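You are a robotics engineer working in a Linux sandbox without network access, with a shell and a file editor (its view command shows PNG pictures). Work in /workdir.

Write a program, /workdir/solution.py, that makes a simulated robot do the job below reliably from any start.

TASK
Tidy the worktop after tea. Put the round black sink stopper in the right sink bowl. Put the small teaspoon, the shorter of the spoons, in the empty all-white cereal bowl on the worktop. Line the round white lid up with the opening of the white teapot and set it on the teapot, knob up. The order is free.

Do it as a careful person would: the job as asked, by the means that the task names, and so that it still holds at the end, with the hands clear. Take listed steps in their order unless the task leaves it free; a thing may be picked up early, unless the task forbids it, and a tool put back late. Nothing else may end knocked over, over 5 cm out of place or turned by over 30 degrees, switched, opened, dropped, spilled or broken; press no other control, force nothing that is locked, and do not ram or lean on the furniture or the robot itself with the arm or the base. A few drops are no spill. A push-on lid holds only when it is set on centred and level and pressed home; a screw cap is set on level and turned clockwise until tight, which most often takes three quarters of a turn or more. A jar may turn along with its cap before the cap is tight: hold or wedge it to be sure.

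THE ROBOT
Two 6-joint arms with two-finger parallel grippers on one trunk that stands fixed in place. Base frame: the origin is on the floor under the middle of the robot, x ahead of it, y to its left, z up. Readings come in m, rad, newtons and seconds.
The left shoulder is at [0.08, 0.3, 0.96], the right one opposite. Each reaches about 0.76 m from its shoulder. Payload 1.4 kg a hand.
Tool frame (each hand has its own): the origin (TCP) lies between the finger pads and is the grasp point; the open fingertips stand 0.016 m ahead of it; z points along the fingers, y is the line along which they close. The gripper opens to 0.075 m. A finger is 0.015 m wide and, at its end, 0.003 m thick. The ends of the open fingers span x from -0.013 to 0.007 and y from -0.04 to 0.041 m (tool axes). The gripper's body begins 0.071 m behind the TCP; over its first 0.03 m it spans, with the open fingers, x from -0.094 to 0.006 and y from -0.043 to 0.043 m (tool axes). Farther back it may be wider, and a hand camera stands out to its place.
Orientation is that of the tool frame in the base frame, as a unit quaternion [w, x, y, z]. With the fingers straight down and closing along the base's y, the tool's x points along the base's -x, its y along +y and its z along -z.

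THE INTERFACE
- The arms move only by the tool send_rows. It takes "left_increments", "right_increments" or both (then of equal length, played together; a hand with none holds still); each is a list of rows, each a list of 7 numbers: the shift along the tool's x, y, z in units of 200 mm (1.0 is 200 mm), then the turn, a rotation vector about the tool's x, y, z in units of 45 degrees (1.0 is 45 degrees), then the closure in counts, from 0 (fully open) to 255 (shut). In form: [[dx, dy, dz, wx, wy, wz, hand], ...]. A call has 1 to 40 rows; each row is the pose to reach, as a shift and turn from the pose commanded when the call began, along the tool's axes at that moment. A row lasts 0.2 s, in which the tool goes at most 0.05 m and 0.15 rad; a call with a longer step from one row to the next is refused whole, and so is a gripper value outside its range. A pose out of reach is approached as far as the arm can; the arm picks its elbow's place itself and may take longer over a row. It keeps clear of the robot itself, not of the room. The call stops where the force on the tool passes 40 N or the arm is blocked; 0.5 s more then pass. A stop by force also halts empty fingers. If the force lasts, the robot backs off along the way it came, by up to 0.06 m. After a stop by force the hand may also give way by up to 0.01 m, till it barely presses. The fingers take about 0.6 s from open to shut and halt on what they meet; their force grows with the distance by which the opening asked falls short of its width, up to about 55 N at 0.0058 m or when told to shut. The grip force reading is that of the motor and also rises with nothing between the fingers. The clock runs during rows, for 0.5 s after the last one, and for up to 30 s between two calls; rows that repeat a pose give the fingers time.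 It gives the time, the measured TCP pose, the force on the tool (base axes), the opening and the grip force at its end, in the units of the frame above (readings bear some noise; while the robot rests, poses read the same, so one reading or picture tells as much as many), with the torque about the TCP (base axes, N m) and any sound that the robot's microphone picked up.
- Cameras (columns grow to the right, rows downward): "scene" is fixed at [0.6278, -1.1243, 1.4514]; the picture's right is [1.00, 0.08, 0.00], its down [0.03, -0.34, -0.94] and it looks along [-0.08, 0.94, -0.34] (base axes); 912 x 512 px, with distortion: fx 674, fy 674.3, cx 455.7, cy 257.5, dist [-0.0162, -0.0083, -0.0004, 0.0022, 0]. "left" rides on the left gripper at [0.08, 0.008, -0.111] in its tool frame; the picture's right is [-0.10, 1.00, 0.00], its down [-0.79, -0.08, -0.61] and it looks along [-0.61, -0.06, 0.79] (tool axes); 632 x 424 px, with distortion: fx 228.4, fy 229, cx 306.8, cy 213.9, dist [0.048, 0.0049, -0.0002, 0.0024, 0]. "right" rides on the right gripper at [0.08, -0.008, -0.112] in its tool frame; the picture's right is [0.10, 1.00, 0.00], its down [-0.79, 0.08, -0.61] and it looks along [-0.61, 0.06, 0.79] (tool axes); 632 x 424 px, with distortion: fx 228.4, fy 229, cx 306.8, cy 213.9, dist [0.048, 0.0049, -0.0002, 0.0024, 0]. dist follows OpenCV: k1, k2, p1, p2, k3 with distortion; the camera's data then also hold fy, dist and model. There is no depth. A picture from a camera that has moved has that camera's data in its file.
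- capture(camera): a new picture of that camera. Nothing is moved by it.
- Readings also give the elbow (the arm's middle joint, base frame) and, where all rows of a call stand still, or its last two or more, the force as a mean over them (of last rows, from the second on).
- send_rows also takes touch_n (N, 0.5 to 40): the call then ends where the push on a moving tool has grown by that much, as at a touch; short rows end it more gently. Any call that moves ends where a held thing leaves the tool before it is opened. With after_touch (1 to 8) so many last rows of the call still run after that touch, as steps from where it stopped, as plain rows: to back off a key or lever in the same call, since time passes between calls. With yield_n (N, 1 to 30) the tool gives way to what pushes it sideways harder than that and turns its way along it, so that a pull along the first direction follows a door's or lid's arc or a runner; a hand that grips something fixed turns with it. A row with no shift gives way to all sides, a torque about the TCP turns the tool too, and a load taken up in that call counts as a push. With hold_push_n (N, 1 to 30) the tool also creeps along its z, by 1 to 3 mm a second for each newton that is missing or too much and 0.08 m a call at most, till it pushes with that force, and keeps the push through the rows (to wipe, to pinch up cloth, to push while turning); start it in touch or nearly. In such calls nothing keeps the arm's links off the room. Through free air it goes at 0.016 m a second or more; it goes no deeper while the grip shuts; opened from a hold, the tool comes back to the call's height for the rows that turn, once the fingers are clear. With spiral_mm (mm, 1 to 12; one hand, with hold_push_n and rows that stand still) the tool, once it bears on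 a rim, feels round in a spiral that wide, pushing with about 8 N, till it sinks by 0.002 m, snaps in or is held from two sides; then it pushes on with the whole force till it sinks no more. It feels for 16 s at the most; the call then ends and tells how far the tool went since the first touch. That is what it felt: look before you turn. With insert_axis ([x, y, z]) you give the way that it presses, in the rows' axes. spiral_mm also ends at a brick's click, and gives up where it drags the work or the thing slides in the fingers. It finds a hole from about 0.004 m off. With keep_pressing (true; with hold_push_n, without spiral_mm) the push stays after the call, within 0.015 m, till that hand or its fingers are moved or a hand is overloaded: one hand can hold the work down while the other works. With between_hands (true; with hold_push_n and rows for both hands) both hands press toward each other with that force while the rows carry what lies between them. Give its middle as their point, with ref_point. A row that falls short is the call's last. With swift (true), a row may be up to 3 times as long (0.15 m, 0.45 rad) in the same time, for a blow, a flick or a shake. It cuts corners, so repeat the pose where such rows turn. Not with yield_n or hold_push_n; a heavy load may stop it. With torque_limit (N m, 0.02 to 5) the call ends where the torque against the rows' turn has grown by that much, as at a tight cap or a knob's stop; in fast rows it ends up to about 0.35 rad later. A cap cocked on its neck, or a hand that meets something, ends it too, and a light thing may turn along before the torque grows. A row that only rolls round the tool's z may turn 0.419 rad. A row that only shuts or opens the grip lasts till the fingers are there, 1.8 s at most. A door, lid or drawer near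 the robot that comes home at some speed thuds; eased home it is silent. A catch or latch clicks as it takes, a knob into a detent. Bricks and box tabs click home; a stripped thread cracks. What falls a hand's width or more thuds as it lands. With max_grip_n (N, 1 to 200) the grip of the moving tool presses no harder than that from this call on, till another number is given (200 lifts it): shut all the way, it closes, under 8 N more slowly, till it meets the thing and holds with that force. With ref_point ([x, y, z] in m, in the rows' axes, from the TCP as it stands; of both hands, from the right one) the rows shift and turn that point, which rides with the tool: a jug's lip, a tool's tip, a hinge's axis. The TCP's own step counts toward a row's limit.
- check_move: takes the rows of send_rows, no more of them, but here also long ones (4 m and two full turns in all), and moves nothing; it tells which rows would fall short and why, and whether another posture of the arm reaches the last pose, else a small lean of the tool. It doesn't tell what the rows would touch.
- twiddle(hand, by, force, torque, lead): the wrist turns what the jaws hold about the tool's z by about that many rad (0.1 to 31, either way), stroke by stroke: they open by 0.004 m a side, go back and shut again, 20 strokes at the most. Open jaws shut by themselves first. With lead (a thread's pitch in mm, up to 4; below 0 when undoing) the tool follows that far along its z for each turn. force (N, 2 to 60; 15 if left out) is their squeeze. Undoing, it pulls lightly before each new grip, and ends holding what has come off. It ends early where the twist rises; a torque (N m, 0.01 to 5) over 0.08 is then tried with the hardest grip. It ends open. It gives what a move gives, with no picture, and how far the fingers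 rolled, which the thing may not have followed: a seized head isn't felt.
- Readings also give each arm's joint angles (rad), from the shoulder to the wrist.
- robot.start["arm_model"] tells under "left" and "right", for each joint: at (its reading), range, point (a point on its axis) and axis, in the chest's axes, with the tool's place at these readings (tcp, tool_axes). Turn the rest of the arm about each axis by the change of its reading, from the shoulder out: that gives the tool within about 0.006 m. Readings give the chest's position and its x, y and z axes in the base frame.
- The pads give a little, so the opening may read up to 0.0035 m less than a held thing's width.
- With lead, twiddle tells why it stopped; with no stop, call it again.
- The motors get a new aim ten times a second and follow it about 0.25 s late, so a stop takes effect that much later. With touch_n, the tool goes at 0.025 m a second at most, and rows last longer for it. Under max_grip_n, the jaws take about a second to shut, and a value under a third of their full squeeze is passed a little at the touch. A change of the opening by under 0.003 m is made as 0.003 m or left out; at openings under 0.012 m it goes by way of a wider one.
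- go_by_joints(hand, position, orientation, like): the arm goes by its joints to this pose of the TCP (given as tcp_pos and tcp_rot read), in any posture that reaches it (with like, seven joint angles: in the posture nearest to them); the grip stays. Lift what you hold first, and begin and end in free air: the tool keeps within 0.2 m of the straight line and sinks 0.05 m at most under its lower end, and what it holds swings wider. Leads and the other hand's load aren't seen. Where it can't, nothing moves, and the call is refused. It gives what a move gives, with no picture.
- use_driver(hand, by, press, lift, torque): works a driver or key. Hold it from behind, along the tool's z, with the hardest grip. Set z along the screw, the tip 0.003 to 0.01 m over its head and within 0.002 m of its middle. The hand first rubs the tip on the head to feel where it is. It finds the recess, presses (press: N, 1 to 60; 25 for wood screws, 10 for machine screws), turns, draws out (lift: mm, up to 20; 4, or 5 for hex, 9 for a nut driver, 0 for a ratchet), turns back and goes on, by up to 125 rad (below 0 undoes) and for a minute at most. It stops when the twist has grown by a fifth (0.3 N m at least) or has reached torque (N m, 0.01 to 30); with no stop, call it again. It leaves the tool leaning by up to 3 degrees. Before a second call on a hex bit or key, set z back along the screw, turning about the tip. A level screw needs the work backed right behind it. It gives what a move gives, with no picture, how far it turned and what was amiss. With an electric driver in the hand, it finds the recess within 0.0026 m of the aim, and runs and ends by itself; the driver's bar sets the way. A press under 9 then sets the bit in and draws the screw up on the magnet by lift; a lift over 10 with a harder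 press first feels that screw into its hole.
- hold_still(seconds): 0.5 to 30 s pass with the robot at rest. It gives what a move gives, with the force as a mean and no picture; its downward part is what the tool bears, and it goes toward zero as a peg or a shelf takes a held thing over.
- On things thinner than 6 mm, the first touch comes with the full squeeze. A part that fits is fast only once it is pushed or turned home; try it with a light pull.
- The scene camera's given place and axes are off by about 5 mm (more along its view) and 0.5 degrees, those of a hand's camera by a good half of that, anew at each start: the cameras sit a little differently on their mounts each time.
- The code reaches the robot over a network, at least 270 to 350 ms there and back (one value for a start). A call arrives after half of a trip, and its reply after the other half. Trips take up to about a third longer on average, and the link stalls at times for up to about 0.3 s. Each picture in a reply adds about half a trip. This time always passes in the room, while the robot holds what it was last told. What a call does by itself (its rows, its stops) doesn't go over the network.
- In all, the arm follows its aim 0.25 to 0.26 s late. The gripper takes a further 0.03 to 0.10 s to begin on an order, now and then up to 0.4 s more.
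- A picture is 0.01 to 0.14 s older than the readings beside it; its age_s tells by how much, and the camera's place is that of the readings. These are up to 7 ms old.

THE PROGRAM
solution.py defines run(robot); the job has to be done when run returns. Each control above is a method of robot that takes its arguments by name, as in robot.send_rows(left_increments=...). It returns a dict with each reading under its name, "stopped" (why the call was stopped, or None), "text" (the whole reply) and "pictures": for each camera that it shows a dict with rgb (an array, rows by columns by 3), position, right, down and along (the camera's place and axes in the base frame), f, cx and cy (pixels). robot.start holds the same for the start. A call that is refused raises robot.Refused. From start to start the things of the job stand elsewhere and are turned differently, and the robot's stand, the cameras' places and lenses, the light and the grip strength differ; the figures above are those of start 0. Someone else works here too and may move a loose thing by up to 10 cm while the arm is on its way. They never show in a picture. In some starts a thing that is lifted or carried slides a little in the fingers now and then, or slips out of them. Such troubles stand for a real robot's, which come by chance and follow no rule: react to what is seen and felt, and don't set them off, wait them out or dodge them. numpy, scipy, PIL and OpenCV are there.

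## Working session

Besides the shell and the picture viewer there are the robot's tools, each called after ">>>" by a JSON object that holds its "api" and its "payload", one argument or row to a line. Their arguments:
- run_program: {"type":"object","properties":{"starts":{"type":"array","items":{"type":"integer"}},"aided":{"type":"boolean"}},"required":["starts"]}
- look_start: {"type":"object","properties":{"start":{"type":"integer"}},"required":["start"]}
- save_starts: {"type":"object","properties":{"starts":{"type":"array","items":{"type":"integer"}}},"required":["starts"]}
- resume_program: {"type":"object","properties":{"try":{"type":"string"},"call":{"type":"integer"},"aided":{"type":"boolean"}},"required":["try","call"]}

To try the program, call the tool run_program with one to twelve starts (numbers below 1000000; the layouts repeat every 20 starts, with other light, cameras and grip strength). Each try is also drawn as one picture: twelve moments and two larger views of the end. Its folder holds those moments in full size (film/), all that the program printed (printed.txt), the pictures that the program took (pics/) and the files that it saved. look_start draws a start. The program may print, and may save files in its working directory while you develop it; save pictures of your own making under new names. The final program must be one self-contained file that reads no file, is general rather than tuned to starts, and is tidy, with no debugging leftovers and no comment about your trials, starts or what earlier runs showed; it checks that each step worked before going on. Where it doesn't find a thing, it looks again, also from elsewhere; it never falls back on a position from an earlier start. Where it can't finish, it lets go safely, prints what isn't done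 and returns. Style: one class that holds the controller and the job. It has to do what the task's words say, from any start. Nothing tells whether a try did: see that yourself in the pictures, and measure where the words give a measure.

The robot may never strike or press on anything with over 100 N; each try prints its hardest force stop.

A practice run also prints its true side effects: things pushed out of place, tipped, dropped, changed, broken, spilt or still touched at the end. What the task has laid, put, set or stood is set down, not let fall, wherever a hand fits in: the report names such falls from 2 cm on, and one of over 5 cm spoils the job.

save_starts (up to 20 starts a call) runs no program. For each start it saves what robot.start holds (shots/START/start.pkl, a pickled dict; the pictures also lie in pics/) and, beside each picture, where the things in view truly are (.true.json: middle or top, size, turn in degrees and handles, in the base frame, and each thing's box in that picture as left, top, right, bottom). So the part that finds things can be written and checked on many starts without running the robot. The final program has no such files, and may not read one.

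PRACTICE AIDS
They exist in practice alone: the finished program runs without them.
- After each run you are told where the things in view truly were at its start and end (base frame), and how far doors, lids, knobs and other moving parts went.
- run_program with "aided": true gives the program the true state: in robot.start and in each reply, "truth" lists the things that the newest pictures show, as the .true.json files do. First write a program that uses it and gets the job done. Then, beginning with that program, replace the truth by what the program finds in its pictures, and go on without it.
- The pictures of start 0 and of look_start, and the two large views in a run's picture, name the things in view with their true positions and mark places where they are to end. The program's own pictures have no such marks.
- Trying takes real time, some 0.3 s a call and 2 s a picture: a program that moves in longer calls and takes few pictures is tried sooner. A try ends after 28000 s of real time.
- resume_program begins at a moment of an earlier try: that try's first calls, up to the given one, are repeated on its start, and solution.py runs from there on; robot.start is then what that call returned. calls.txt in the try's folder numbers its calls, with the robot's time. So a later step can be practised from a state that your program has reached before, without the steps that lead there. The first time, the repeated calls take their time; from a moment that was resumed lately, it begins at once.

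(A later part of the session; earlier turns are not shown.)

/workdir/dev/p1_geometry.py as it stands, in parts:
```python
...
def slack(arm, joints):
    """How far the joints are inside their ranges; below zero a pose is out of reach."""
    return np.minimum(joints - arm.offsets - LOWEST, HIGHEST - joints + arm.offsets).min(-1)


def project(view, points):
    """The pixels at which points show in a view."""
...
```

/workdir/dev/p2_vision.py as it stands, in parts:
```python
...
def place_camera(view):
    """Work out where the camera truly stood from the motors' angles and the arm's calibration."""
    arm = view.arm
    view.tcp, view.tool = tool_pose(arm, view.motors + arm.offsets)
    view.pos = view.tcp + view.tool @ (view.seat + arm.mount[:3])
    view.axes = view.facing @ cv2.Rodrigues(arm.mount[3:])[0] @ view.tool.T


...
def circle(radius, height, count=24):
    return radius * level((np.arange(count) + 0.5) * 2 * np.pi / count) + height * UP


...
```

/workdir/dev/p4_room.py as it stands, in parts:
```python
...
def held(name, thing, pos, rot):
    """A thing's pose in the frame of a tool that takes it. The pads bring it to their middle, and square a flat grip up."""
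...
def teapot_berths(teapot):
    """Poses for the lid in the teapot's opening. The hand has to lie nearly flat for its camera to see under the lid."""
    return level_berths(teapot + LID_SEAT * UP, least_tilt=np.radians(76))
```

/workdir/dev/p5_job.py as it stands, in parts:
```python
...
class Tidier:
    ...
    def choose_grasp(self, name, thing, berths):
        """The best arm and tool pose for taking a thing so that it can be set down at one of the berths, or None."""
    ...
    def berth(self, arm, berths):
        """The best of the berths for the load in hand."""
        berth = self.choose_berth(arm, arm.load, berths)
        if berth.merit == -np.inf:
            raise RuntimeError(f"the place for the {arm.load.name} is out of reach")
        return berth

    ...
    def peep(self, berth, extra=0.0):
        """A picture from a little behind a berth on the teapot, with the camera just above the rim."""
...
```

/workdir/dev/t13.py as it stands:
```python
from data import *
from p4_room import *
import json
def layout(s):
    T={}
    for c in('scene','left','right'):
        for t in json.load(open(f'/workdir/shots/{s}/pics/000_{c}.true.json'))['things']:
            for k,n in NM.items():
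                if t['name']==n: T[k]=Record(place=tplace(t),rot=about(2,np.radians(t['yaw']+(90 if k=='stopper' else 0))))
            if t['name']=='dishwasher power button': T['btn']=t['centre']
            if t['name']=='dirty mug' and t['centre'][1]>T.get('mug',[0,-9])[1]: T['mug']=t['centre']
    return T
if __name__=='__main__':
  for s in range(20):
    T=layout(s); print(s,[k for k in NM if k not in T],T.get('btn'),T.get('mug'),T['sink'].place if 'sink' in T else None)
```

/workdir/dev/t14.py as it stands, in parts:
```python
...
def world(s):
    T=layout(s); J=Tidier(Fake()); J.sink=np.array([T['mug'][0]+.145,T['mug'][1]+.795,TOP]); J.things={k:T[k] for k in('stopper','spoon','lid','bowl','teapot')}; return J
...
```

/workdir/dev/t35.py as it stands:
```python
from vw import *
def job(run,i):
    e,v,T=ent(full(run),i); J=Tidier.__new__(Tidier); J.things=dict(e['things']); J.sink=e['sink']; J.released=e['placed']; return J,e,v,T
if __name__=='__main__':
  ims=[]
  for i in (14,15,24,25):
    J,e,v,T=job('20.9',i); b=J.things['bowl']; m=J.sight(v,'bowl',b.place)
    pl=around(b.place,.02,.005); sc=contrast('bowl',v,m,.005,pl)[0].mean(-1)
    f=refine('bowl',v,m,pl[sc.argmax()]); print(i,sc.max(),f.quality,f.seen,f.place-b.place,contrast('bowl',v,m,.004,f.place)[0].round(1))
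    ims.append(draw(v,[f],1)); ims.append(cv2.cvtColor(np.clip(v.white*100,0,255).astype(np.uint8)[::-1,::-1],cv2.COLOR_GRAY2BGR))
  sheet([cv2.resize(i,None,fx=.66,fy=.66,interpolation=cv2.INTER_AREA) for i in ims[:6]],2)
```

View /workdir/dev/m.png

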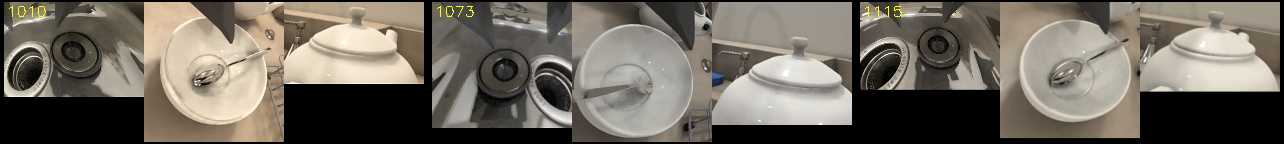

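>>> {"api": "run_program", "payload": {
  "starts": [2000,2021,2042,2063,2084,2105,2126,2147,2168,2189,2211]
}}

```text
start 2000: the program ran to its end; ended at 333 s after 148 calls; force stops 0; side effects: none; picture: runs/027_start2000/film.png
truly, at the start (base frame, m): sink stopper middle [0.427, 0.199, 0.918], turned 68.0 degrees; teaspoon middle [0.532, -0.207, 0.917], turned -73.0 degrees; cereal bowl middle [0.7, -0.18, 0.944], turned -90.0 degrees; teapot lid middle [0.436, -0.019, 0.93], turned -46.0 degrees; teapot middle [0.696, -0.01, 0.969], turned 0.0 degrees; dishwasher program dial middle [0.39, -0.221, 0.777], turned to 0.0 degrees (shut 0.0, open 240.0); dishwasher power button middle [0.399, -0.163, 0.771], slid to -0.0 (shut 0.0, open 0.002); dishwasher start button middle [0.399, -0.499, 0.771], slid to -0.0 (shut 0.0, open 0.002); dirty mug middle [0.53, -0.518, 0.957], turned -90.0 degrees; right sink cupboard door middle [0.411, 0.219, 0.495], turned to 0.0 degrees (shut 0.0, open 100.0); dirty fork middle [0.672, -0.49, 0.921], turned -86.0 degrees; dishwasher door middle [0.436, -0.261, 0.467], turned to -0.0 degrees (shut 0.0, open 88.0)
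truly, at the end (base frame, m): sink stopper middle [0.605, 0.277, 0.694], turned 180.0 degrees; right sink bowl top [0.675, 0.277, 0.686], turned -90.0 degrees; teaspoon middle [0.741, -0.184, 0.962], turned 159.0 degrees; cereal bowl middle [0.7, -0.18, 0.944], turned -90.0 degrees; teapot lid middle [0.699, -0.01, 1.039], turned -10.0 degrees; teapot middle [0.696, -0.01, 0.969], turned 0.0 degrees; dirty mug middle [0.53, -0.518, 0.957], turned -90.0 degrees; dishwasher start button middle [0.399, -0.499, 0.771], slid to -0.0 (shut 0.0, open 0.002); dishwasher program dial middle [0.39, -0.221, 0.777], turned to 0.0 degrees (shut 0.0, open 240.0); dishwasher power button middle [0.399, -0.163, 0.771], slid to -0.0 (shut 0.0, open 0.002); dirty mug middle [0.51, -0.668, 0.957], turned -90.0 degrees
truly, parts that move: dishwasher program dial turns from 0 (shut) to 240 (open) degrees: 0 at the start, 0 to 0 on the way, 0 at the end; dishwasher power button slides from 0 (shut) to 2 (open) mm: -0 at the start, -0 to -0 on the way, -0 at the end; dishwasher start button slides from 0 (shut) to 2 (open) mm: -0 at the start, -0 to -0 on the way, -0 at the end; right sink cupboard door turns from 0 (shut) to 100 (open) degrees: 0 at the start, 0 to 0 on the way, 0 at the end; dishwasher door turns from 0 (shut) to 88 (open) degrees: -0 at the start, -0 to -0 on the way, -0 at the end; tap spout turns from -50 (shut) to 50 (open) degrees: 50 at the start, 50 to 50 on the way, 50 at the end; soap pump slides from 0 (shut) to 14 (open) mm: -0 at the start, -0 to -0 on the way, -0 at the end; soap pump collar turns from 0 (shut) to 70 (open) degrees: 0 at the start, 0 to 0 on the way, 0 at the end
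Done.

start 2021: the program ran to its end; ended at 305 s after 141 calls; force stops 0; side effects: none; picture: runs/027_start2021/film.png
truly, at the start (base frame, m): sink stopper middle [0.387, 0.188, 0.918], turned 49.0 degrees; teaspoon middle [0.398, -0.267, 0.917], turned 45.0 degrees; cereal bowl middle [0.583, -0.292, 0.944], turned -44.0 degrees; teapot lid middle [0.417, -0.08, 0.93], turned 56.0 degrees; teapot middle [0.646, -0.06, 0.969], turned 0.0 degrees; dirty mug middle [0.48, -0.568, 0.957], turned -90.0 degrees; dishwasher start button middle [0.349, -0.549, 0.771], slid to -0.0 (shut 0.0, open 0.002); dishwasher program dial middle [0.34, -0.271, 0.777], turned to 0.0 degrees (shut 0.0, open 240.0); dirty mug middle [0.46, -0.718, 0.957], turned -90.0 degrees; dishwasher power button middle [0.349, -0.213, 0.771], slid to -0.0 (shut 0.0, open 0.002); dirty fork middle [0.622, -0.54, 0.921], turned -86.0 degrees
truly, at the end (base frame, m): sink stopper middle [0.54, 0.187, 0.694], turned 15.0 degrees; right sink bowl top [0.625, 0.227, 0.686], turned -90.0 degrees; teaspoon middle [0.555, -0.299, 0.957], turned 15.0 degrees; cereal bowl middle [0.583, -0.292, 0.944], turned -44.0 degrees; teapot lid middle [0.653, -0.059, 1.039], turned 47.0 degrees; teapot middle [0.646, -0.06, 0.969], turned 0.0 degrees; dirty mug middle [0.48, -0.568, 0.957], turned -90.0 degrees; dishwasher program dial middle [0.34, -0.271, 0.777], turned to 0.0 degrees (shut 0.0, open 240.0); dishwasher power button middle [0.349, -0.213, 0.771], slid to -0.0 (shut 0.0, open 0.002); dishwasher start button middle [0.349, -0.549, 0.771], slid to -0.0 (shut 0.0, open 0.002); dirty mug middle [0.46, -0.718, 0.957], turned -90.0 degrees; dirty fork middle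 [0.622, -0.54, 0.921], turned -86.0 degrees
truly, parts that move: dishwasher start button slides from 0 (shut) to 2 (open) mm: -0 at the start, -0 to -0 on the way, -0 at the end; dishwasher program dial turns from 0 (shut) to 240 (open) degrees: 0 at the start, 0 to 0 on the way, 0 at the end; dishwasher power button slides from 0 (shut) to 2 (open) mm: -0 at the start, -0 to -0 on the way, -0 at the end; disposer button slides from 0 (shut) to 6 (open) mm: -0 at the start, -0 to -0 on the way, -0 at the end; tap spout turns from -50 (shut) to 50 (open) degrees: 50 at the start, 50 to 50 on the way, 50 at the end; tap lever turns from 0 (shut) to 30 (open) degrees: 0 at the start, 0 to 0 on the way, 0 at the end; soap pump slides from 0 (shut) to 14 (open) mm: -0 at the start, -0 to -0 on the way, -0 at the end; soap pump collar turns from 0 (shut) to 70 (open) degrees: 0 at the start, 0 to 0 on the way, 0 at the end
Done.

start 2042: the program ran to its end; ended at 322 s after 144 calls; force stops 0; side effects: none; picture: runs/027_start2042/film.png
truly, at the start (base frame, m): sink stopper middle [0.432, 0.053, 0.918], turned -115.0 degrees; teaspoon middle [0.53, -0.291, 0.917], turned 86.0 degrees; cereal bowl middle [0.7, -0.28, 0.944], turned -90.0 degrees; teapot lid middle [0.424, -0.09, 0.93], turned 57.0 degrees; teapot middle [0.709, -0.091, 0.969], turned -177.0 degrees; dishwasher program dial middle [0.39, -0.321, 0.777], turned to 0.0 degrees (shut 0.0, open 240.0); dishwasher power button middle [0.399, -0.263, 0.771], slid to -0.0 (shut 0.0, open 0.002); dishwasher start button middle [0.399, -0.599, 0.771], slid to -0.0 (shut 0.0, open 0.002); dirty mug middle [0.53, -0.618, 0.957], turned -90.0 degrees; left sink cupboard door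 middle [0.411, 0.473, 0.495], turned to 0.0 degrees (shut 0.0, open 88.0); dishwasher door middle [0.436, -0.361, 0.467], turned to -0.0 degrees (shut 0.0, open 88.0); right sink cupboard door middle [0.411, 0.119, 0.495], turned to 0.0 degrees (shut 0.0, open 100.0)
truly, at the end (base frame, m): sink stopper middle [0.608, 0.134, 0.694], turned -165.0 degrees; right sink bowl top [0.675, 0.177, 0.686], turned -90.0 degrees; teaspoon middle [0.727, -0.277, 0.957], turned 176.0 degrees; cereal bowl middle [0.7, -0.28, 0.944], turned -90.0 degrees; teapot lid middle [0.703, -0.089, 1.039], turned 95.0 degrees; teapot middle [0.709, -0.091, 0.969], turned -176.0 degrees; dishwasher program dial middle [0.39, -0.321, 0.777], turned to 0.0 degrees (shut 0.0, open 240.0); dishwasher power button middle [0.399, -0.263, 0.771], slid to -0.0 (shut 0.0, open 0.002); dirty mug middle [0.53, -0.618, 0.957], turned -90.0 degrees; dishwasher start button middle [0.399, -0.599, 0.771], slid to -0.0 (shut 0.0, open 0.002)
truly, parts that move: dishwasher program dial turns from 0 (shut) to 240 (open) degrees: 0 at the start, 0 to 0 on the way, 0 at the end; dishwasher power button slides from 0 (shut) to 2 (open) mm: -0 at the start, -0 to -0 on the way, -0 at the end; dishwasher start button slides from 0 (shut) to 2 (open) mm: -0 at the start, -0 to -0 on the way, -0 at the end; left sink cupboard door turns from 0 (shut) to 88 (open) degrees: 0 at the start, 0 to 0 on the way, 0 at the end; dishwasher door turns from 0 (shut) to 88 (open) degrees: -0 at the start, -0 to -0 on the way, -0 at the end; right sink cupboard door turns from 0 (shut) to 100 (open) degrees: 0 at the start, 0 to 0 on the way, 0 at the end; tap spout turns from -50 (shut) to 50 (open) degrees: 50 at the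 start, 50 to 50 on the way, 50 at the end; tap lever turns from 0 (shut) to 30 (open) degrees: 0 at the start, 0 to 0 on the way, 0 at the end
Done.

start 2063: the program ran to its end; ended at 312 s after 142 calls; force stops 0; side effects: none; picture: runs/027_start2063/film.png
truly, at the start (base frame, m): sink stopper middle [0.367, 0.234, 0.918], turned 175.0 degrees; right sink bowl top [0.625, 0.227, 0.686], turned -90.0 degrees; teaspoon middle [0.428, -0.215, 0.917], turned -113.0 degrees; cereal bowl middle [0.586, -0.308, 0.944], turned -143.0 degrees; teapot lid middle [0.408, 0.067, 0.93], turned -133.0 degrees; teapot middle [0.709, -0.071, 0.969], turned -2.0 degrees; dirty mug middle [0.48, -0.568, 0.957], turned -90.0 degrees; dishwasher start button middle [0.349, -0.549, 0.771], slid to -0.0 (shut 0.0, open 0.002); dishwasher program dial middle [0.34, -0.271, 0.777], turned to 0.0 degrees (shut 0.0, open 240.0); dirty mug middle [0.46, -0.718, 0.957], turned -90.0 degrees; dishwasher power button middle [0.349, -0.213, 0.771], slid to -0.0 (shut 0.0, open 0.002); dirty fork middle [0.622, -0.54, 0.921], turned -86.0 degrees
truly, at the end (base frame, m): sink stopper middle [0.541, 0.228, 0.694], turned 180.0 degrees; right sink bowl top [0.625, 0.227, 0.686], turned -90.0 degrees; teaspoon middle [0.612, -0.296, 0.957], turned -150.0 degrees; cereal bowl middle [0.586, -0.308, 0.944], turned -143.0 degrees; teapot lid middle [0.714, -0.072, 1.039], turned -129.0 degrees; teapot middle [0.709, -0.071, 0.969], turned -1.0 degrees; dirty mug middle [0.48, -0.568, 0.957], turned -90.0 degrees; dishwasher program dial middle [0.34, -0.271, 0.777], turned to 0.0 degrees (shut 0.0, open 240.0); dishwasher power button middle [0.349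, -0.213, 0.771], slid to -0.0 (shut 0.0, open 0.002); dishwasher start button middle [0.349, -0.549, 0.771], slid to -0.0 (shut 0.0, open 0.002); dirty mug middle [0.46, -0.718, 0.957], turned -90.0 degrees; dirty fork middle [0.622, -0.54, 0.921], turned -86.0 degrees
truly, parts that move: dishwasher start button slides from 0 (shut) to 2 (open) mm: -0 at the start, -0 to -0 on the way, -0 at the end; dishwasher program dial turns from 0 (shut) to 240 (open) degrees: 0 at the start, 0 to 0 on the way, 0 at the end; dishwasher power button slides from 0 (shut) to 2 (open) mm: -0 at the start, -0 to -0 on the way, -0 at the end; disposer button slides from 0 (shut) to 6 (open) mm: -0 at the start, -0 to -0 on the way, -0 at the end; tap spout turns from -50 (shut) to 50 (open) degrees: 50 at the start, 50 to 50 on the way, 50 at the end; tap lever turns from 0 (shut) to 30 (open) degrees: 0 at the start, 0 to 0 on the way, 0 at the end; soap pump slides from 0 (shut) to 14 (open) mm: -0 at the start, -0 to -0 on the way, -0 at the end; soap pump collar turns from 0 (shut) to 70 (open) degrees: 0 at the start, 0 to 0 on the way, 0 at the end
Done.

start 2084: the program ran to its end; ended at 314 s after 146 calls; force stops 0; side effects: none; picture: runs/027_start2084/film.png
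truly, at the start (base frame, m): sink stopper middle [0.444, 0.302, 0.918], turned 108.0 degrees; teaspoon middle [0.432, -0.146, 0.917], turned 127.0 degrees; cereal bowl middle [0.614, -0.223, 0.944], turned -94.0 degrees; teapot lid middle [0.451, 0.028, 0.93], turned -98.0 degrees; teapot middle [0.696, -0.01, 0.969], turned 0.0 degrees; dishwasher program dial middle [0.39, -0.221, 0.777], turned to 0.0 degrees (shut 0.0, open 240.0); dishwasher power button middle [0.399, -0.163, 0.771], slid to -0.0 (shut 0.0, open 0.002); dishwasher start button middle [0.399, -0.499, 0.771], slid to -0.0 (shut 0.0, open 0.002); dirty mug middle [0.53, -0.518, 0.957], turned -90.0 degrees; dirty mug middle [0.51, -0.668, 0.957], turned -90.0 degrees; right sink cupboard door middle [0.411, 0.219, 0.495], turned to 0.0 degrees (shut 0.0, open 100.0); dirty fork middle [0.672, -0.49, 0.921], turned -86.0 degrees; dishwasher door middle [0.436, -0.261, 0.467], turned to -0.0 degrees (shut 0.0, open 88.0)
truly, at the end (base frame, m): sink stopper middle [0.593, 0.317, 0.694], turned 166.0 degrees; right sink bowl top [0.675, 0.277, 0.686], turned -90.0 degrees; cereal bowl middle [0.614, -0.223, 0.944], turned -93.0 degrees; teapot lid middle [0.699, -0.011, 1.039], turned -54.0 degrees; teapot middle [0.696, -0.01, 0.969], turned 0.0 degrees; dirty mug middle [0.53, -0.518, 0.957], turned -90.0 degrees; dishwasher program dial middle [0.39, -0.221, 0.777], turned to 0.0 degrees (shut 0.0, open 240.0); dishwasher start button middle [0.399, -0.499, 0.771], slid to -0.0 (shut 0.0, open 0.002); dishwasher power button middle [0.399, -0.163, 0.771], slid to -0.0 (shut 0.0, open 0.002); dirty mug middle [0.51, -0.668, 0.957], turned -90.0 degrees
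truly, parts that move: dishwasher program dial turns from 0 (shut) to 240 (open) degrees: 0 at the start, 0 to 0 on the way, 0 at the end; dishwasher power button slides from 0 (shut) to 2 (open) mm: -0 at the start, -0 to -0 on the way, -0 at the end; dishwasher start button slides from 0 (shut) to 2 (open) mm: -0 at the start, -0 to -0 on the way, -0 at the end; right sink cupboard door turns from 0 (shut) to 100 (open) degrees: 0 at the start, 0 to 0 on the way, 0 at the end; dishwasher door turns from 0 (shut) to 88 (open) degrees: -0 at the start, -0 to -0 on the way, -0 at the end; tap spout turns from -50 (shut) to 50 (open) degrees: 50 at the start, 50 to 50 on the way, 50 at the end; tap heat knob turns from 0 (shut) to 60 (open) degrees: 0 at the start, 0 to 0 on the way, 0 at the end; soap pump slides from 0 (shut) to 14 (open) mm: -0 at the start, -0 to -0 on the way, -0 at the end
Done.

start 2105: the program ran to its end; ended at 316 s after 143 calls; force stops 0; side effects: none; picture: runs/027_start2105/film.png
truly, at the start (base frame, m): sink stopper middle [0.437, 0.317, 0.918], turned 91.0 degrees; teaspoon middle [0.448, -0.159, 0.917], turned -9.0 degrees; cereal bowl middle [0.622, -0.221, 0.944], turned -100.0 degrees; teapot lid middle [0.416, -0.055, 0.93], turned 91.0 degrees; teapot middle [0.696, -0.01, 0.969], turned 0.0 degrees; dishwasher program dial middle [0.39, -0.221, 0.777], turned to 0.0 degrees (shut 0.0, open 240.0); dishwasher power button middle [0.399, -0.163, 0.771], slid to -0.0 (shut 0.0, open 0.002); dishwasher start button middle [0.399, -0.499, 0.771], slid to -0.0 (shut 0.0, open 0.002); dirty mug middle [0.53, -0.518, 0.957], turned -90.0 degrees; left sink cupboard door middle [0.411, 0.573, 0.495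], turned to 0.0 degrees (shut 0.0, open 88.0); dirty mug middle [0.51, -0.668, 0.957], turned -90.0 degrees; dirty fork middle [0.672, -0.49, 0.921], turned -86.0 degrees; dishwasher door middle [0.436, -0.261, 0.467], turned to -0.0 degrees (shut 0.0, open 88.0)
truly, at the end (base frame, m): sink stopper middle [0.592, 0.232, 0.694], turned 15.0 degrees; right sink bowl top [0.675, 0.277, 0.686], turned -90.0 degrees; teaspoon middle [0.587, -0.229, 0.959], turned 22.0 degrees; cereal bowl middle [0.623, -0.221, 0.944], turned -101.0 degrees; teapot lid middle [0.7, -0.01, 1.039], turned 124.0 degrees; teapot middle [0.696, -0.01, 0.969], turned 0.0 degrees; dirty mug middle [0.53, -0.518, 0.957], turned -90.0 degrees; dishwasher program dial middle [0.39, -0.221, 0.777], turned to 0.0 degrees (shut 0.0, open 240.0); dishwasher start button middle [0.399, -0.499, 0.771], slid to -0.0 (shut 0.0, open 0.002); dishwasher power button middle [0.399, -0.163, 0.771], slid to -0.0 (shut 0.0, open 0.002); dirty mug middle [0.51, -0.668, 0.957], turned -90.0 degrees
truly, parts that move: dishwasher program dial turns from 0 (shut) to 240 (open) degrees: 0 at the start, 0 to 0 on the way, 0 at the end; dishwasher power button slides from 0 (shut) to 2 (open) mm: -0 at the start, -0 to -0 on the way, -0 at the end; dishwasher start button slides from 0 (shut) to 2 (open) mm: -0 at the start, -0 to -0 on the way, -0 at the end; left sink cupboard door turns from 0 (shut) to 88 (open) degrees: 0 at the start, 0 to 0 on the way, 0 at the end; dishwasher door turns from 0 (shut) to 88 (open) degrees: -0 at the start, -0 to -0 on the way, -0 at the end; tap spout turns from -50 (shut) to 50 (open) degrees: 50 at the start, 50 to 50 on the way, 50 at the end; tap lever turns from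 0 (shut) to 30 (open) degrees: 0 at the start, 0 to 0 on the way, 0 at the end; right sink cupboard door turns from 0 (shut) to 100 (open) degrees: 0 at the start, 0 to 0 on the way, 0 at the end
Done.

start 2126: the program ran to its end; ended at 307 s after 141 calls; force stops 0; side effects: none; picture: runs/027_start2126/film.png
truly, at the start (base frame, m): sink stopper middle [0.479, 0.287, 0.918], turned 57.0 degrees; teaspoon middle [0.472, -0.263, 0.917], turned -74.0 degrees; cereal bowl middle [0.689, -0.246, 0.944], turned 85.0 degrees; teapot lid middle [0.526, 0.014, 0.93], turned 163.0 degrees; teapot middle [0.739, -0.027, 0.969], turned -12.0 degrees; dishwasher program dial middle [0.44, -0.271, 0.777], turned to 0.0 degrees (shut 0.0, open 240.0); dishwasher power button middle [0.449, -0.213, 0.771], slid to -0.0 (shut 0.0, open 0.002); dishwasher start button middle [0.449, -0.549, 0.771], slid to -0.0 (shut 0.0, open 0.002); dirty mug middle [0.58, -0.568, 0.957], turned -90.0 degrees; right sink cupboard door middle [0.461, 0.169, 0.495], turned to 0.0 degrees (shut 0.0, open 100.0)
truly, at the end (base frame, m): sink stopper middle [0.651, 0.192, 0.694], turned 23.0 degrees; right sink bowl top [0.725, 0.227, 0.686], turned -90.0 degrees; cereal bowl middle [0.689, -0.246, 0.944], turned 85.0 degrees; teapot lid middle [0.741, -0.029, 1.039], turned 179.0 degrees; teapot middle [0.739, -0.027, 0.969], turned -12.0 degrees; dishwasher program dial middle [0.44, -0.271, 0.777], turned to 0.0 degrees (shut 0.0, open 240.0); dishwasher power button middle [0.449, -0.213, 0.771], slid to -0.0 (shut 0.0, open 0.002); dirty mug middle [0.58, -0.568, 0.957], turned -90.0 degrees; dishwasher start button middle [0.449, -0.549, 0.771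], slid to -0.0 (shut 0.0, open 0.002)
truly, parts that move: dishwasher program dial turns from 0 (shut) to 240 (open) degrees: 0 at the start, 0 to 0 on the way, 0 at the end; dishwasher power button slides from 0 (shut) to 2 (open) mm: -0 at the start, -0 to -0 on the way, -0 at the end; dishwasher start button slides from 0 (shut) to 2 (open) mm: -0 at the start, -0 to -0 on the way, -0 at the end; right sink cupboard door turns from 0 (shut) to 100 (open) degrees: 0 at the start, 0 to 0 on the way, 0 at the end; tap lever turns from 0 (shut) to 30 (open) degrees: 0 at the start, 0 to 0 on the way, 0 at the end; tap heat knob turns from 0 (shut) to 60 (open) degrees: 0 at the start, 0 to 0 on the way, 0 at the end; soap pump slides from 0 (shut) to 14 (open) mm: -0 at the start, -0 to -0 on the way, -0 at the end; soap pump collar turns from 0 (shut) to 70 (open) degrees: 0 at the start, 0 to 0 on the way, 0 at the end
Done.

start 2147: the program ran to its end; ended at 354 s after 169 calls; force stops 0; side effects: none; picture: runs/027_start2147/film.png
truly, at the start (base frame, m): sink stopper middle [0.428, 0.187, 0.918], turned -79.0 degrees; teaspoon middle [0.487, -0.265, 0.917], turned -145.0 degrees; cereal bowl middle [0.657, -0.191, 0.944], turned 5.0 degrees; teapot lid middle [0.429, -0.001, 0.93], turned 54.0 degrees; teapot middle [0.688, 0.022, 0.969], turned 9.0 degrees; dishwasher program dial middle [0.39, -0.221, 0.777], turned to 0.0 degrees (shut 0.0, open 240.0); dishwasher power button middle [0.399, -0.163, 0.771], slid to -0.0 (shut 0.0, open 0.002); dishwasher start button middle [0.399, -0.499, 0.771], slid to -0.0 (shut 0.0, open 0.002); dirty mug middle [0.53, -0.518, 0.957], turned -90.0 degrees; right sink cupboard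 door middle [0.411, 0.219, 0.495], turned to 0.0 degrees (shut 0.0, open 100.0); dirty fork middle [0.672, -0.49, 0.921], turned -86.0 degrees; dishwasher door middle [0.436, -0.261, 0.467], turned to -0.0 degrees (shut 0.0, open 88.0)
truly, at the end (base frame, m): sink stopper middle [0.59, 0.317, 0.694], turned -15.0 degrees; right sink bowl top [0.675, 0.277, 0.686], turned -90.0 degrees; teaspoon middle [0.685, -0.169, 0.959], turned -154.0 degrees; cereal bowl middle [0.657, -0.191, 0.944], turned 5.0 degrees; teapot lid middle [0.693, 0.02, 1.039], turned 51.0 degrees; teapot middle [0.688, 0.022, 0.969], turned 9.0 degrees; dirty mug middle [0.53, -0.518, 0.957], turned -90.0 degrees; dishwasher start button middle [0.399, -0.499, 0.771], slid to -0.0 (shut 0.0, open 0.002); dishwasher program dial middle [0.39, -0.221, 0.777], turned to 0.0 degrees (shut 0.0, open 240.0); dishwasher power button middle [0.399, -0.163, 0.771], slid to -0.0 (shut 0.0, open 0.002); dirty mug middle [0.51, -0.668, 0.957], turned -90.0 degrees
truly, parts that move: dishwasher program dial turns from 0 (shut) to 240 (open) degrees: 0 at the start, 0 to 0 on the way, 0 at the end; dishwasher power button slides from 0 (shut) to 2 (open) mm: -0 at the start, -0 to -0 on the way, -0 at the end; dishwasher start button slides from 0 (shut) to 2 (open) mm: -0 at the start, -0 to -0 on the way, -0 at the end; right sink cupboard door turns from 0 (shut) to 100 (open) degrees: 0 at the start, 0 to 0 on the way, 0 at the end; dishwasher door turns from 0 (shut) to 88 (open) degrees: -0 at the start, -0 to -0 on the way, -0 at the end; tap spout turns from -50 (shut) to 50 (open) degrees: 50 at the start, 50 to 50 on the way, 50 at the end; soap pump slides from 0 (shut) to 14 (open) mm: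 -0 at the start, -0 to -0 on the way, -0 at the end; soap pump collar turns from 0 (shut) to 70 (open) degrees: 0 at the start, 0 to 0 on the way, 0 at the end
Trouble: stopped in row 5 (right hand): the held thing left the tool; the commanded pose is now the measured one.
Trouble: the spoon does not show in the bowl.
Done.

start 2168: the program ran to its end; ended at 307 s after 139 calls; force stops 0; side effects: none; picture: runs/027_start2168/film.png
truly, at the start (base frame, m): sink stopper middle [0.431, 0.184, 0.918], turned 134.0 degrees; teaspoon middle [0.515, -0.164, 0.917], turned -92.0 degrees; cereal bowl middle [0.66, -0.201, 0.944], turned 94.0 degrees; teapot lid middle [0.457, -0.025, 0.93], turned 9.0 degrees; teapot middle [0.696, -0.01, 0.969], turned 0.0 degrees; dishwasher program dial middle [0.39, -0.221, 0.777], turned to 0.0 degrees (shut 0.0, open 240.0); dishwasher power button middle [0.399, -0.163, 0.771], slid to -0.0 (shut 0.0, open 0.002); dishwasher start button middle [0.399, -0.499, 0.771], slid to -0.0 (shut 0.0, open 0.002); dirty mug middle [0.53, -0.518, 0.957], turned -90.0 degrees; right sink cupboard door middle [0.411, 0.219, 0.495], turned to 0.0 degrees (shut 0.0, open 100.0); dirty fork middle [0.672, -0.49, 0.921], turned -86.0 degrees; dishwasher door middle [0.436, -0.261, 0.467], turned to -0.0 degrees (shut 0.0, open 88.0)
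truly, at the end (base frame, m): sink stopper middle [0.595, 0.312, 0.694], turned 165.0 degrees; right sink bowl top [0.675, 0.277, 0.686], turned -90.0 degrees; teaspoon middle [0.689, -0.195, 0.957], turned -164.0 degrees; cereal bowl middle [0.66, -0.201, 0.944], turned 94.0 degrees; teapot lid middle [0.7, -0.009, 1.039], turned 45.0 degrees; teapot middle [0.696, -0.01, 0.969], turned 0.0 degrees; dirty mug middle [0.53, -0.518, 0.957], turned -90.0 degrees; dishwasher start button middle [0.399, -0.499, 0.771], slid to -0.0 (shut 0.0, open 0.002); dishwasher program dial middle [0.39, -0.221, 0.777], turned to 0.0 degrees (shut 0.0, open 240.0); dishwasher power button middle [0.399, -0.163, 0.771], slid to -0.0 (shut 0.0, open 0.002); dirty mug middle [0.51, -0.668, 0.957], turned -90.0 degrees
truly, parts that move: dishwasher program dial turns from 0 (shut) to 240 (open) degrees: 0 at the start, 0 to 0 on the way, 0 at the end; dishwasher power button slides from 0 (shut) to 2 (open) mm: -0 at the start, -0 to -0 on the way, -0 at the end; dishwasher start button slides from 0 (shut) to 2 (open) mm: -0 at the start, -0 to -0 on the way, -0 at the end; right sink cupboard door turns from 0 (shut) to 100 (open) degrees: 0 at the start, 0 to 0 on the way, 0 at the end; dishwasher door turns from 0 (shut) to 88 (open) degrees: -0 at the start, -0 to -0 on the way, -0 at the end; tap spout turns from -50 (shut) to 50 (open) degrees: 50 at the start, 50 to 50 on the way, 50 at the end; soap pump slides from 0 (shut) to 14 (open) mm: -0 at the start, -0 to -0 on the way, -0 at the end; soap pump collar turns from 0 (shut) to 70 (open) degrees: 0 at the start, 0 to 0 on the way, 0 at the end
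Done.

start 2189: the program ran to its end; ended at 311 s after 146 calls; force stops 0; side effects: none; picture: runs/027_start2189/film.png
truly, at the start (base frame, m): sink stopper middle [0.368, 0.083, 0.918], turned -172.0 degrees; teaspoon middle [0.393, -0.267, 0.917], turned -166.0 degrees; cereal bowl middle [0.585, -0.313, 0.944], turned -59.0 degrees; teapot lid middle [0.368, -0.164, 0.93], turned 89.0 degrees; teapot middle [0.642, -0.069, 0.969], turned -5.0 degrees; dirty mug middle [0.48, -0.618, 0.957], turned -90.0 degrees; dishwasher program dial middle [0.34, -0.321, 0.777], turned to 0.0 degrees (shut 0.0, open 240.0); dishwasher start button middle [0.349, -0.599, 0.771], slid to -0.0 (shut 0.0, open 0.002); dishwasher power button middle [0.349, -0.263, 0.771], slid to -0.0 (shut 0.0, open 0.002); dirty mug middle [0.46, -0.768, 0.957], turned -90.0 degrees; dirty fork middle [0.622, -0.59, 0.921], turned -86.0 degrees; white bowl middle [0.537, 0.515, 0.723], turned -90.0 degrees
truly, at the end (base frame, m): sink stopper middle [0.541, 0.138, 0.694], turned -164.0 degrees; teaspoon middle [0.611, -0.322, 0.957], turned 147.0 degrees; cereal bowl middle [0.585, -0.313, 0.944], turned -59.0 degrees; teapot lid middle [0.646, -0.069, 1.039], turned 97.0 degrees; teapot middle [0.642, -0.069, 0.969], turned -5.0 degrees; dishwasher program dial middle [0.34, -0.321, 0.777], turned to 0.0 degrees (shut 0.0, open 240.0); dishwasher power button middle [0.349, -0.263, 0.771], slid to -0.0 (shut 0.0, open 0.002); dirty mug middle [0.48, -0.618, 0.957], turned -90.0 degrees; dishwasher start button middle [0.349, -0.599, 0.771], slid to -0.0 (shut 0.0, open 0.002); dirty mug middle [0.46, -0.768, 0.957], turned -90.0 degrees
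truly, parts that move: dishwasher program dial turns from 0 (shut) to 240 (open) degrees: 0 at the start, 0 to 0 on the way, 0 at the end; dishwasher start button slides from 0 (shut) to 2 (open) mm: -0 at the start, -0 to -0 on the way, -0 at the end; dishwasher power button slides from 0 (shut) to 2 (open) mm: -0 at the start, -0 to -0 on the way, -0 at the end; disposer button slides from 0 (shut) to 6 (open) mm: -0 at the start, -0 to -0 on the way, -0 at the end; tap spout turns from -50 (shut) to 50 (open) degrees: 50 at the start, 50 to 50 on the way, 50 at the end; tap lever turns from 0 (shut) to 30 (open) degrees: 0 at the start, 0 to 0 on the way, 0 at the end; soap pump slides from 0 (shut) to 14 (open) mm: -0 at the start, -0 to -0 on the way, -0 at the end; tap heat knob turns from 0 (shut) to 60 (open) degrees: 0 at the start, 0 to 0 on the way, 0 at the end
Done.

start 2211: the program ran to its end; ended at 435 s after 209 calls; force stops 0; side effects: none; picture: runs/027_start2211/film.png
truly, at the start (base frame, m): sink stopper middle [0.419, 0.281, 0.918], turned -171.0 degrees; teaspoon middle [0.468, -0.281, 0.917], turned -159.0 degrees; cereal bowl middle [0.65, -0.262, 0.944], turned 82.0 degrees; teapot lid middle [0.448, -0.039, 0.93], turned -86.0 degrees; teapot middle [0.696, -0.06, 0.969], turned 0.0 degrees; dishwasher program dial middle [0.39, -0.271, 0.777], turned to 0.0 degrees (shut 0.0, open 240.0); dishwasher start button middle [0.399, -0.549, 0.771], slid to -0.0 (shut 0.0, open 0.002); dirty mug middle [0.53, -0.568, 0.957], turned -90.0 degrees; left sink cupboard door middle [0.411, 0.523, 0.495], turned to 0.0 degrees (shut 0.0, open 88.0); dishwasher door middle [0.436, -0.311, 0.467], turned to -0.0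 degrees (shut 0.0, open 88.0)
truly, at the end (base frame, m): sink stopper middle [0.608, 0.188, 0.694], turned -164.0 degrees; right sink bowl top [0.675, 0.227, 0.686], turned -90.0 degrees; teaspoon middle [0.682, -0.261, 0.958], turned 180.0 degrees; cereal bowl middle [0.65, -0.262, 0.944], turned 82.0 degrees; teapot lid middle [0.698, -0.062, 1.039], turned -41.0 degrees; teapot middle [0.696, -0.06, 0.969], turned 0.0 degrees; dishwasher program dial middle [0.39, -0.271, 0.777], turned to 0.0 degrees (shut 0.0, open 240.0); dirty mug middle [0.53, -0.568, 0.957], turned -90.0 degrees; dishwasher power button middle [0.399, -0.213, 0.771], slid to -0.0 (shut 0.0, open 0.002); dishwasher start button middle [0.399, -0.549, 0.771], slid to -0.0 (shut 0.0, open 0.002); dirty mug middle [0.51, -0.718, 0.957], turned -90.0 degrees
truly, parts that move: dishwasher program dial turns from 0 (shut) to 240 (open) degrees: 0 at the start, 0 to 0 on the way, 0 at the end; dishwasher start button slides from 0 (shut) to 2 (open) mm: -0 at the start, -0 to -0 on the way, -0 at the end; left sink cupboard door turns from 0 (shut) to 88 (open) degrees: 0 at the start, 0 to 0 on the way, 0 at the end; dishwasher door turns from 0 (shut) to 88 (open) degrees: -0 at the start, -0 to -0 on the way, -0 at the end; dishwasher power button slides from 0 (shut) to 2 (open) mm: -0 at the start, -0 to -0 on the way, -0 at the end; tap spout turns from -50 (shut) to 50 (open) degrees: 50 at the start, 50 to 50 on the way, 50 at the end; tap lever turns from 0 (shut) to 30 (open) degrees: 0 at the start, 0 to 0 on the way, 0 at the end; tap heat knob turns from 0 (shut) to 60 (open) degrees: 0 at the start, 0 to 0 on the way, 0 at the end
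Trouble: stopped in row 9 (right hand): the held thing left the tool; the commanded pose is now the measured one.
Trouble: the lid is not on the teapot yet.
Trouble: stopped in row 5 (right hand): the held thing left the tool; the commanded pose is now the measured one.
Trouble: the lid is not on the teapot yet.
Trouble: stopped in row 8 (right hand): the held thing left the tool; the commanded pose is now the measured one.
Trouble: the lid is not on the teapot yet.
Done.
```

```bash
cd /workdir/dev; rm m.png; python ends.py 27 && ls m.png; grep -n "" ../runs/027_start2211/calls.txt | sed -n '108,209p' | cut -d: -f2 | awk '{printf "%s:%s%s ", $1,$2,($4=="capture"?"C":($4=="go_by_joints"?"J":""))}'; echo; ls ../runs/027_start2211
```

```text
m.png
108:243.3 109:245.5 110:245.9C 111:247.6 112:250.9 113:252.8 114:254.7 115:256.5 116:258.4 117:260.2 118:262.1 119:263.9 120:265.8 121:267.6 122:269.1 123:272.0 124:273.1J 125:274.5 126:276.8 127:278.4 128:282.1 129:282.4C 130:284.2 131:287.3 132:289.1 133:291.0 134:292.8 135:294.7 136:296.5 137:298.4 138:300.2 139:302.1 140:304.0 141:305.4 142:308.5 143:310.8 144:311.9J 145:313.4 146:315.6 147:317.5 148:320.9 149:321.2C 150:323.2 151:323.6C 152:326.5 153:326.9C 154:328.6 155:330.7 156:333.4 157:335.2 158:337.1 159:338.9 160:340.8 161:342.6 162:344.5 163:346.4 164:348.2 165:350.1 166:351.9 167:353.8 168:355.4 169:358.1 170:359.1J 171:360.6 172:362.8 173:364.5 174:368.2 175:368.6C 176:370.3 177:373.2 178:375.0 179:376.9 180:378.8 181:380.6 182:382.5 183:384.3 184:386.2 185:388.0 186:389.9 187:391.7 188:393.6 189:395.2 190:398.1 191:400.6 192:403.6 193:406.3 194:406.6C 195:409.0 196:409.4C 197:411.4 198:413.3 199:415.2 200:417.0 201:418.9 202:420.7 203:422.2 204:424.2 205:425.7 206:427.8 207:428.1C 208:433.3 209:434.8 
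calls.txt
film
film.png
pics
printed.txt
solution.py
```

View /workdir/runs/027_start2211/film.png

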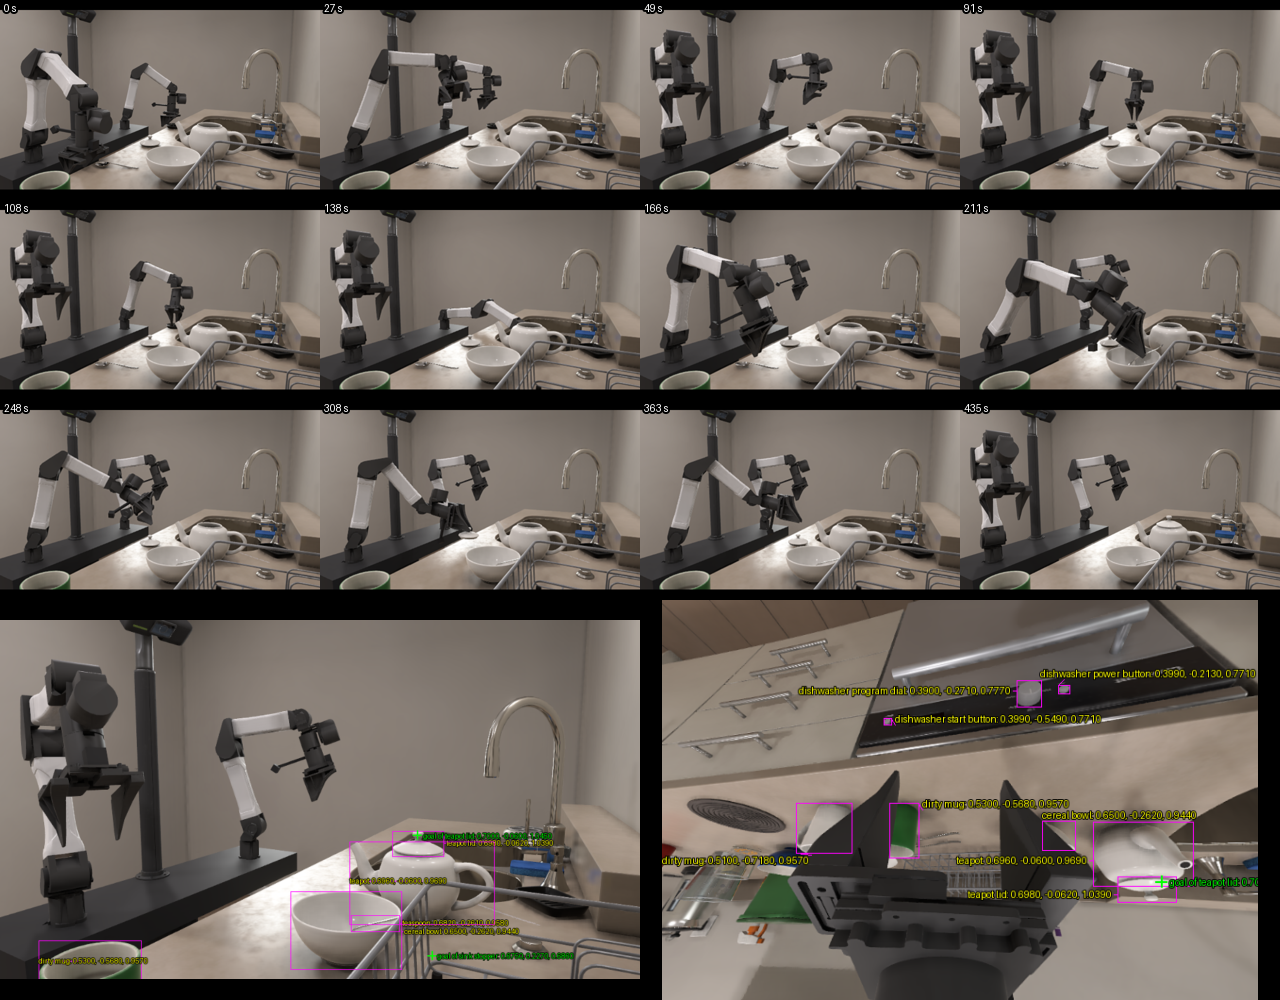

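View /workdir/dev/m.png

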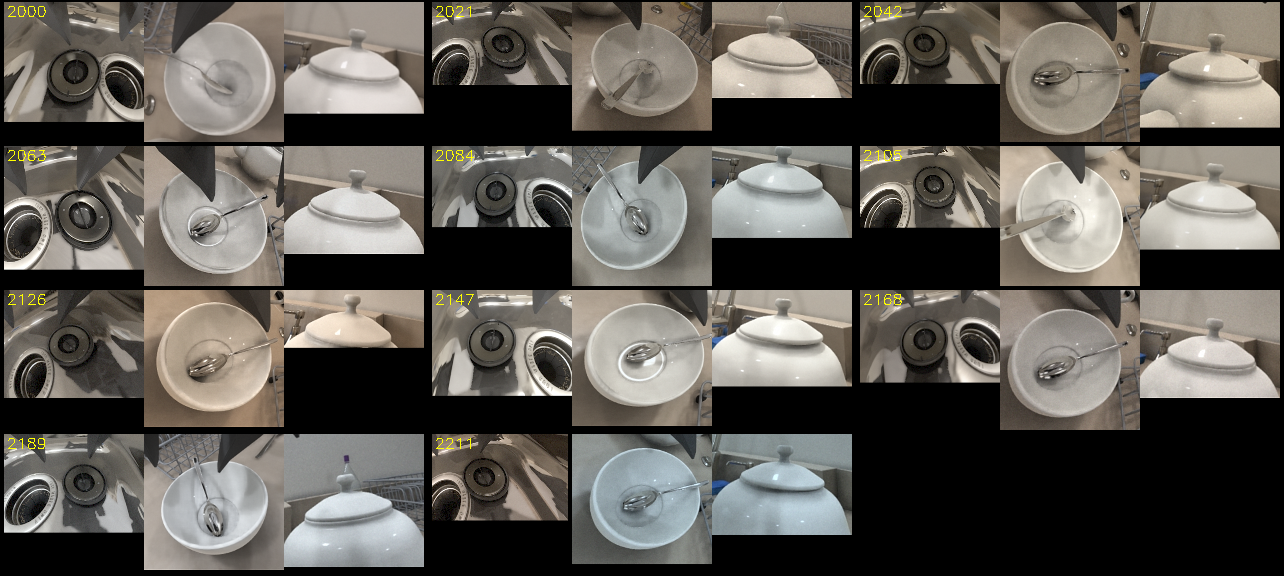

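```bash
cd /workdir/dev; cat > t49.py <<'E'
from t14 import *
import t35
from multiprocessing import Pool
def one(s):
    rng=np.random.default_rng(s); res=[]
    V=t35.job('24.120',18)[2]
    for k in range(5):
        J=world(s); th=J.things['teapot']
        if k: J.things['teapot']=th=Record(place=th.place+[[0,0,0],[.04,0,0],[.07,0,0],[.03,-.05,0],[-.05,0,0]][k],rot=th.rot)
        J.things.pop('stopper'); J.things.pop('spoon')
        b=teapot_berths(th.place); g=J.choose_grasp('lid',J.things['lid'],b)
        if not g: res.append('  none   '); continue
        arm=g.arm; arm.load=held('lid',J.things.pop('lid'),g.pos,g.rot); berth=J.berth(arm,b)
        v=Record(**vars(V)); v.arm=arm; arm.view=v
        if arm.name!=V.arm.name: v.seat=v.seat*[1,-1,1]; v.facing=v.facing*[1,-1,1]*[[-1],[1],[1]]
        out=[]
        J.travel=lambda a,q:out.append(q); J.picture=lambda a:None; J.peep(berth); v.motors=out[0]; place_camera(v)
        px=project(v,th.place+circle(.043,.116)); tilt=np.degrees(np.arccos(-berth.rot[2,2]))
        res.append(f'{arm.name[0]}{tilt:.0f}:{px[:,1].min():3.0f}/{slack(arm,out[0]):.1f}/{np.linalg.norm((v.pos-th.place)[:2])*100:.0f}')
    return f'{s:2d} '+' | '.join(res)
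if __name__=='__main__': print('\n'.join(Pool(2).map(one,range(20),1)))
E
OMP_NUM_THREADS=1 python t49.py
```

```text
 0 r82: 33/0.4/19 | r90:-40/0.2/18 |   none    | r82: 33/0.3/19 | r82: 32/0.7/19
 1 r82: 32/0.8/19 | r82: 33/0.6/19 | r82: 33/0.4/19 | r82: 33/0.7/19 | r82: 32/1.0/19
 2 r78: 60/0.5/19 | r86: -0/0.2/18 |   none    | r78: 60/0.3/19 | r78: 60/0.8/19
 3 r82: 33/0.5/19 | r86:  0/0.2/18 |   none    | r82: 33/0.3/19 | r82: 32/0.8/19
 4 r82: 33/0.4/19 | r90:-40/0.2/18 |   none    | r82: 32/0.3/19 | r82: 32/0.7/19
 5 r82: 32/0.4/19 | r90:-40/0.2/18 |   none    | r82: 32/0.3/19 | r82: 32/0.7/19
 6 r90:-40/0.3/18 |   none    |   none    | r94:-91/0.2/17 | r82: 32/0.5/19
 7 l82: 32/0.5/19 | l86:  0/0.2/18 | l94:-91/0.1/17 | l90:-40/0.2/18 | l82: 32/0.8/19
 8 r82: 32/0.4/19 | r90:-40/0.2/18 |   none    | r82: 32/0.3/19 | r82: 32/0.7/19
 9 r78: 60/0.8/19 | r78: 60/0.5/19 | r78: 60/0.3/19 | r78: 60/0.7/19 | r78: 60/1.0/19
10 r82: 32/0.2/19 | r94:-91/0.1/17 |   none    | r86: -0/0.2/18 | r82: 33/0.6/19
11 r82: 32/0.5/19 | r86: -0/0.2/18 | r94:-91/0.1/17 | r78: 60/0.3/19 | r82: 32/0.8/19
12 l82: 32/0.8/19 | l82: 32/0.5/19 | l82: 32/0.3/19 | r82: 32/0.5/19 | l82: 32/1.0/19
13 r82: 32/0.4/19 | r90:-40/0.2/18 |   none    | r86:  0/0.0/18 | r82: 32/0.7/19
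14 r82: 32/0.5/19 | r86:  0/0.3/18 | l94:-91/0.1/17 | r82: 32/0.5/19 | r82: 32/0.8/19
15 r82: 33/0.6/19 | r82: 33/0.2/19 | r90:-40/0.1/18 | r78: 60/0.3/19 | r82: 33/0.9/19
16 r78: 60/0.7/19 | r78: 60/0.4/19 | r82: 32/0.3/19 | r78: 60/0.6/19 | r78: 60/0.9/19
17 r82: 33/0.5/19 | r86: -0/0.3/18 | r94:-91/0.2/17 | r82: 32/0.4/19 | r82: 32/0.8/19
18 r82: 33/0.7/19 | r82: 32/0.5/19 | r82: 32/0.2/19 | r82: 32/0.7/19 | r82: 32/1.0/19
19 l82: 32/0.5/19 | l86: -0/0.2/18 |   none    | r86:  0/0.3/18 | l82: 32/0.8/19
```

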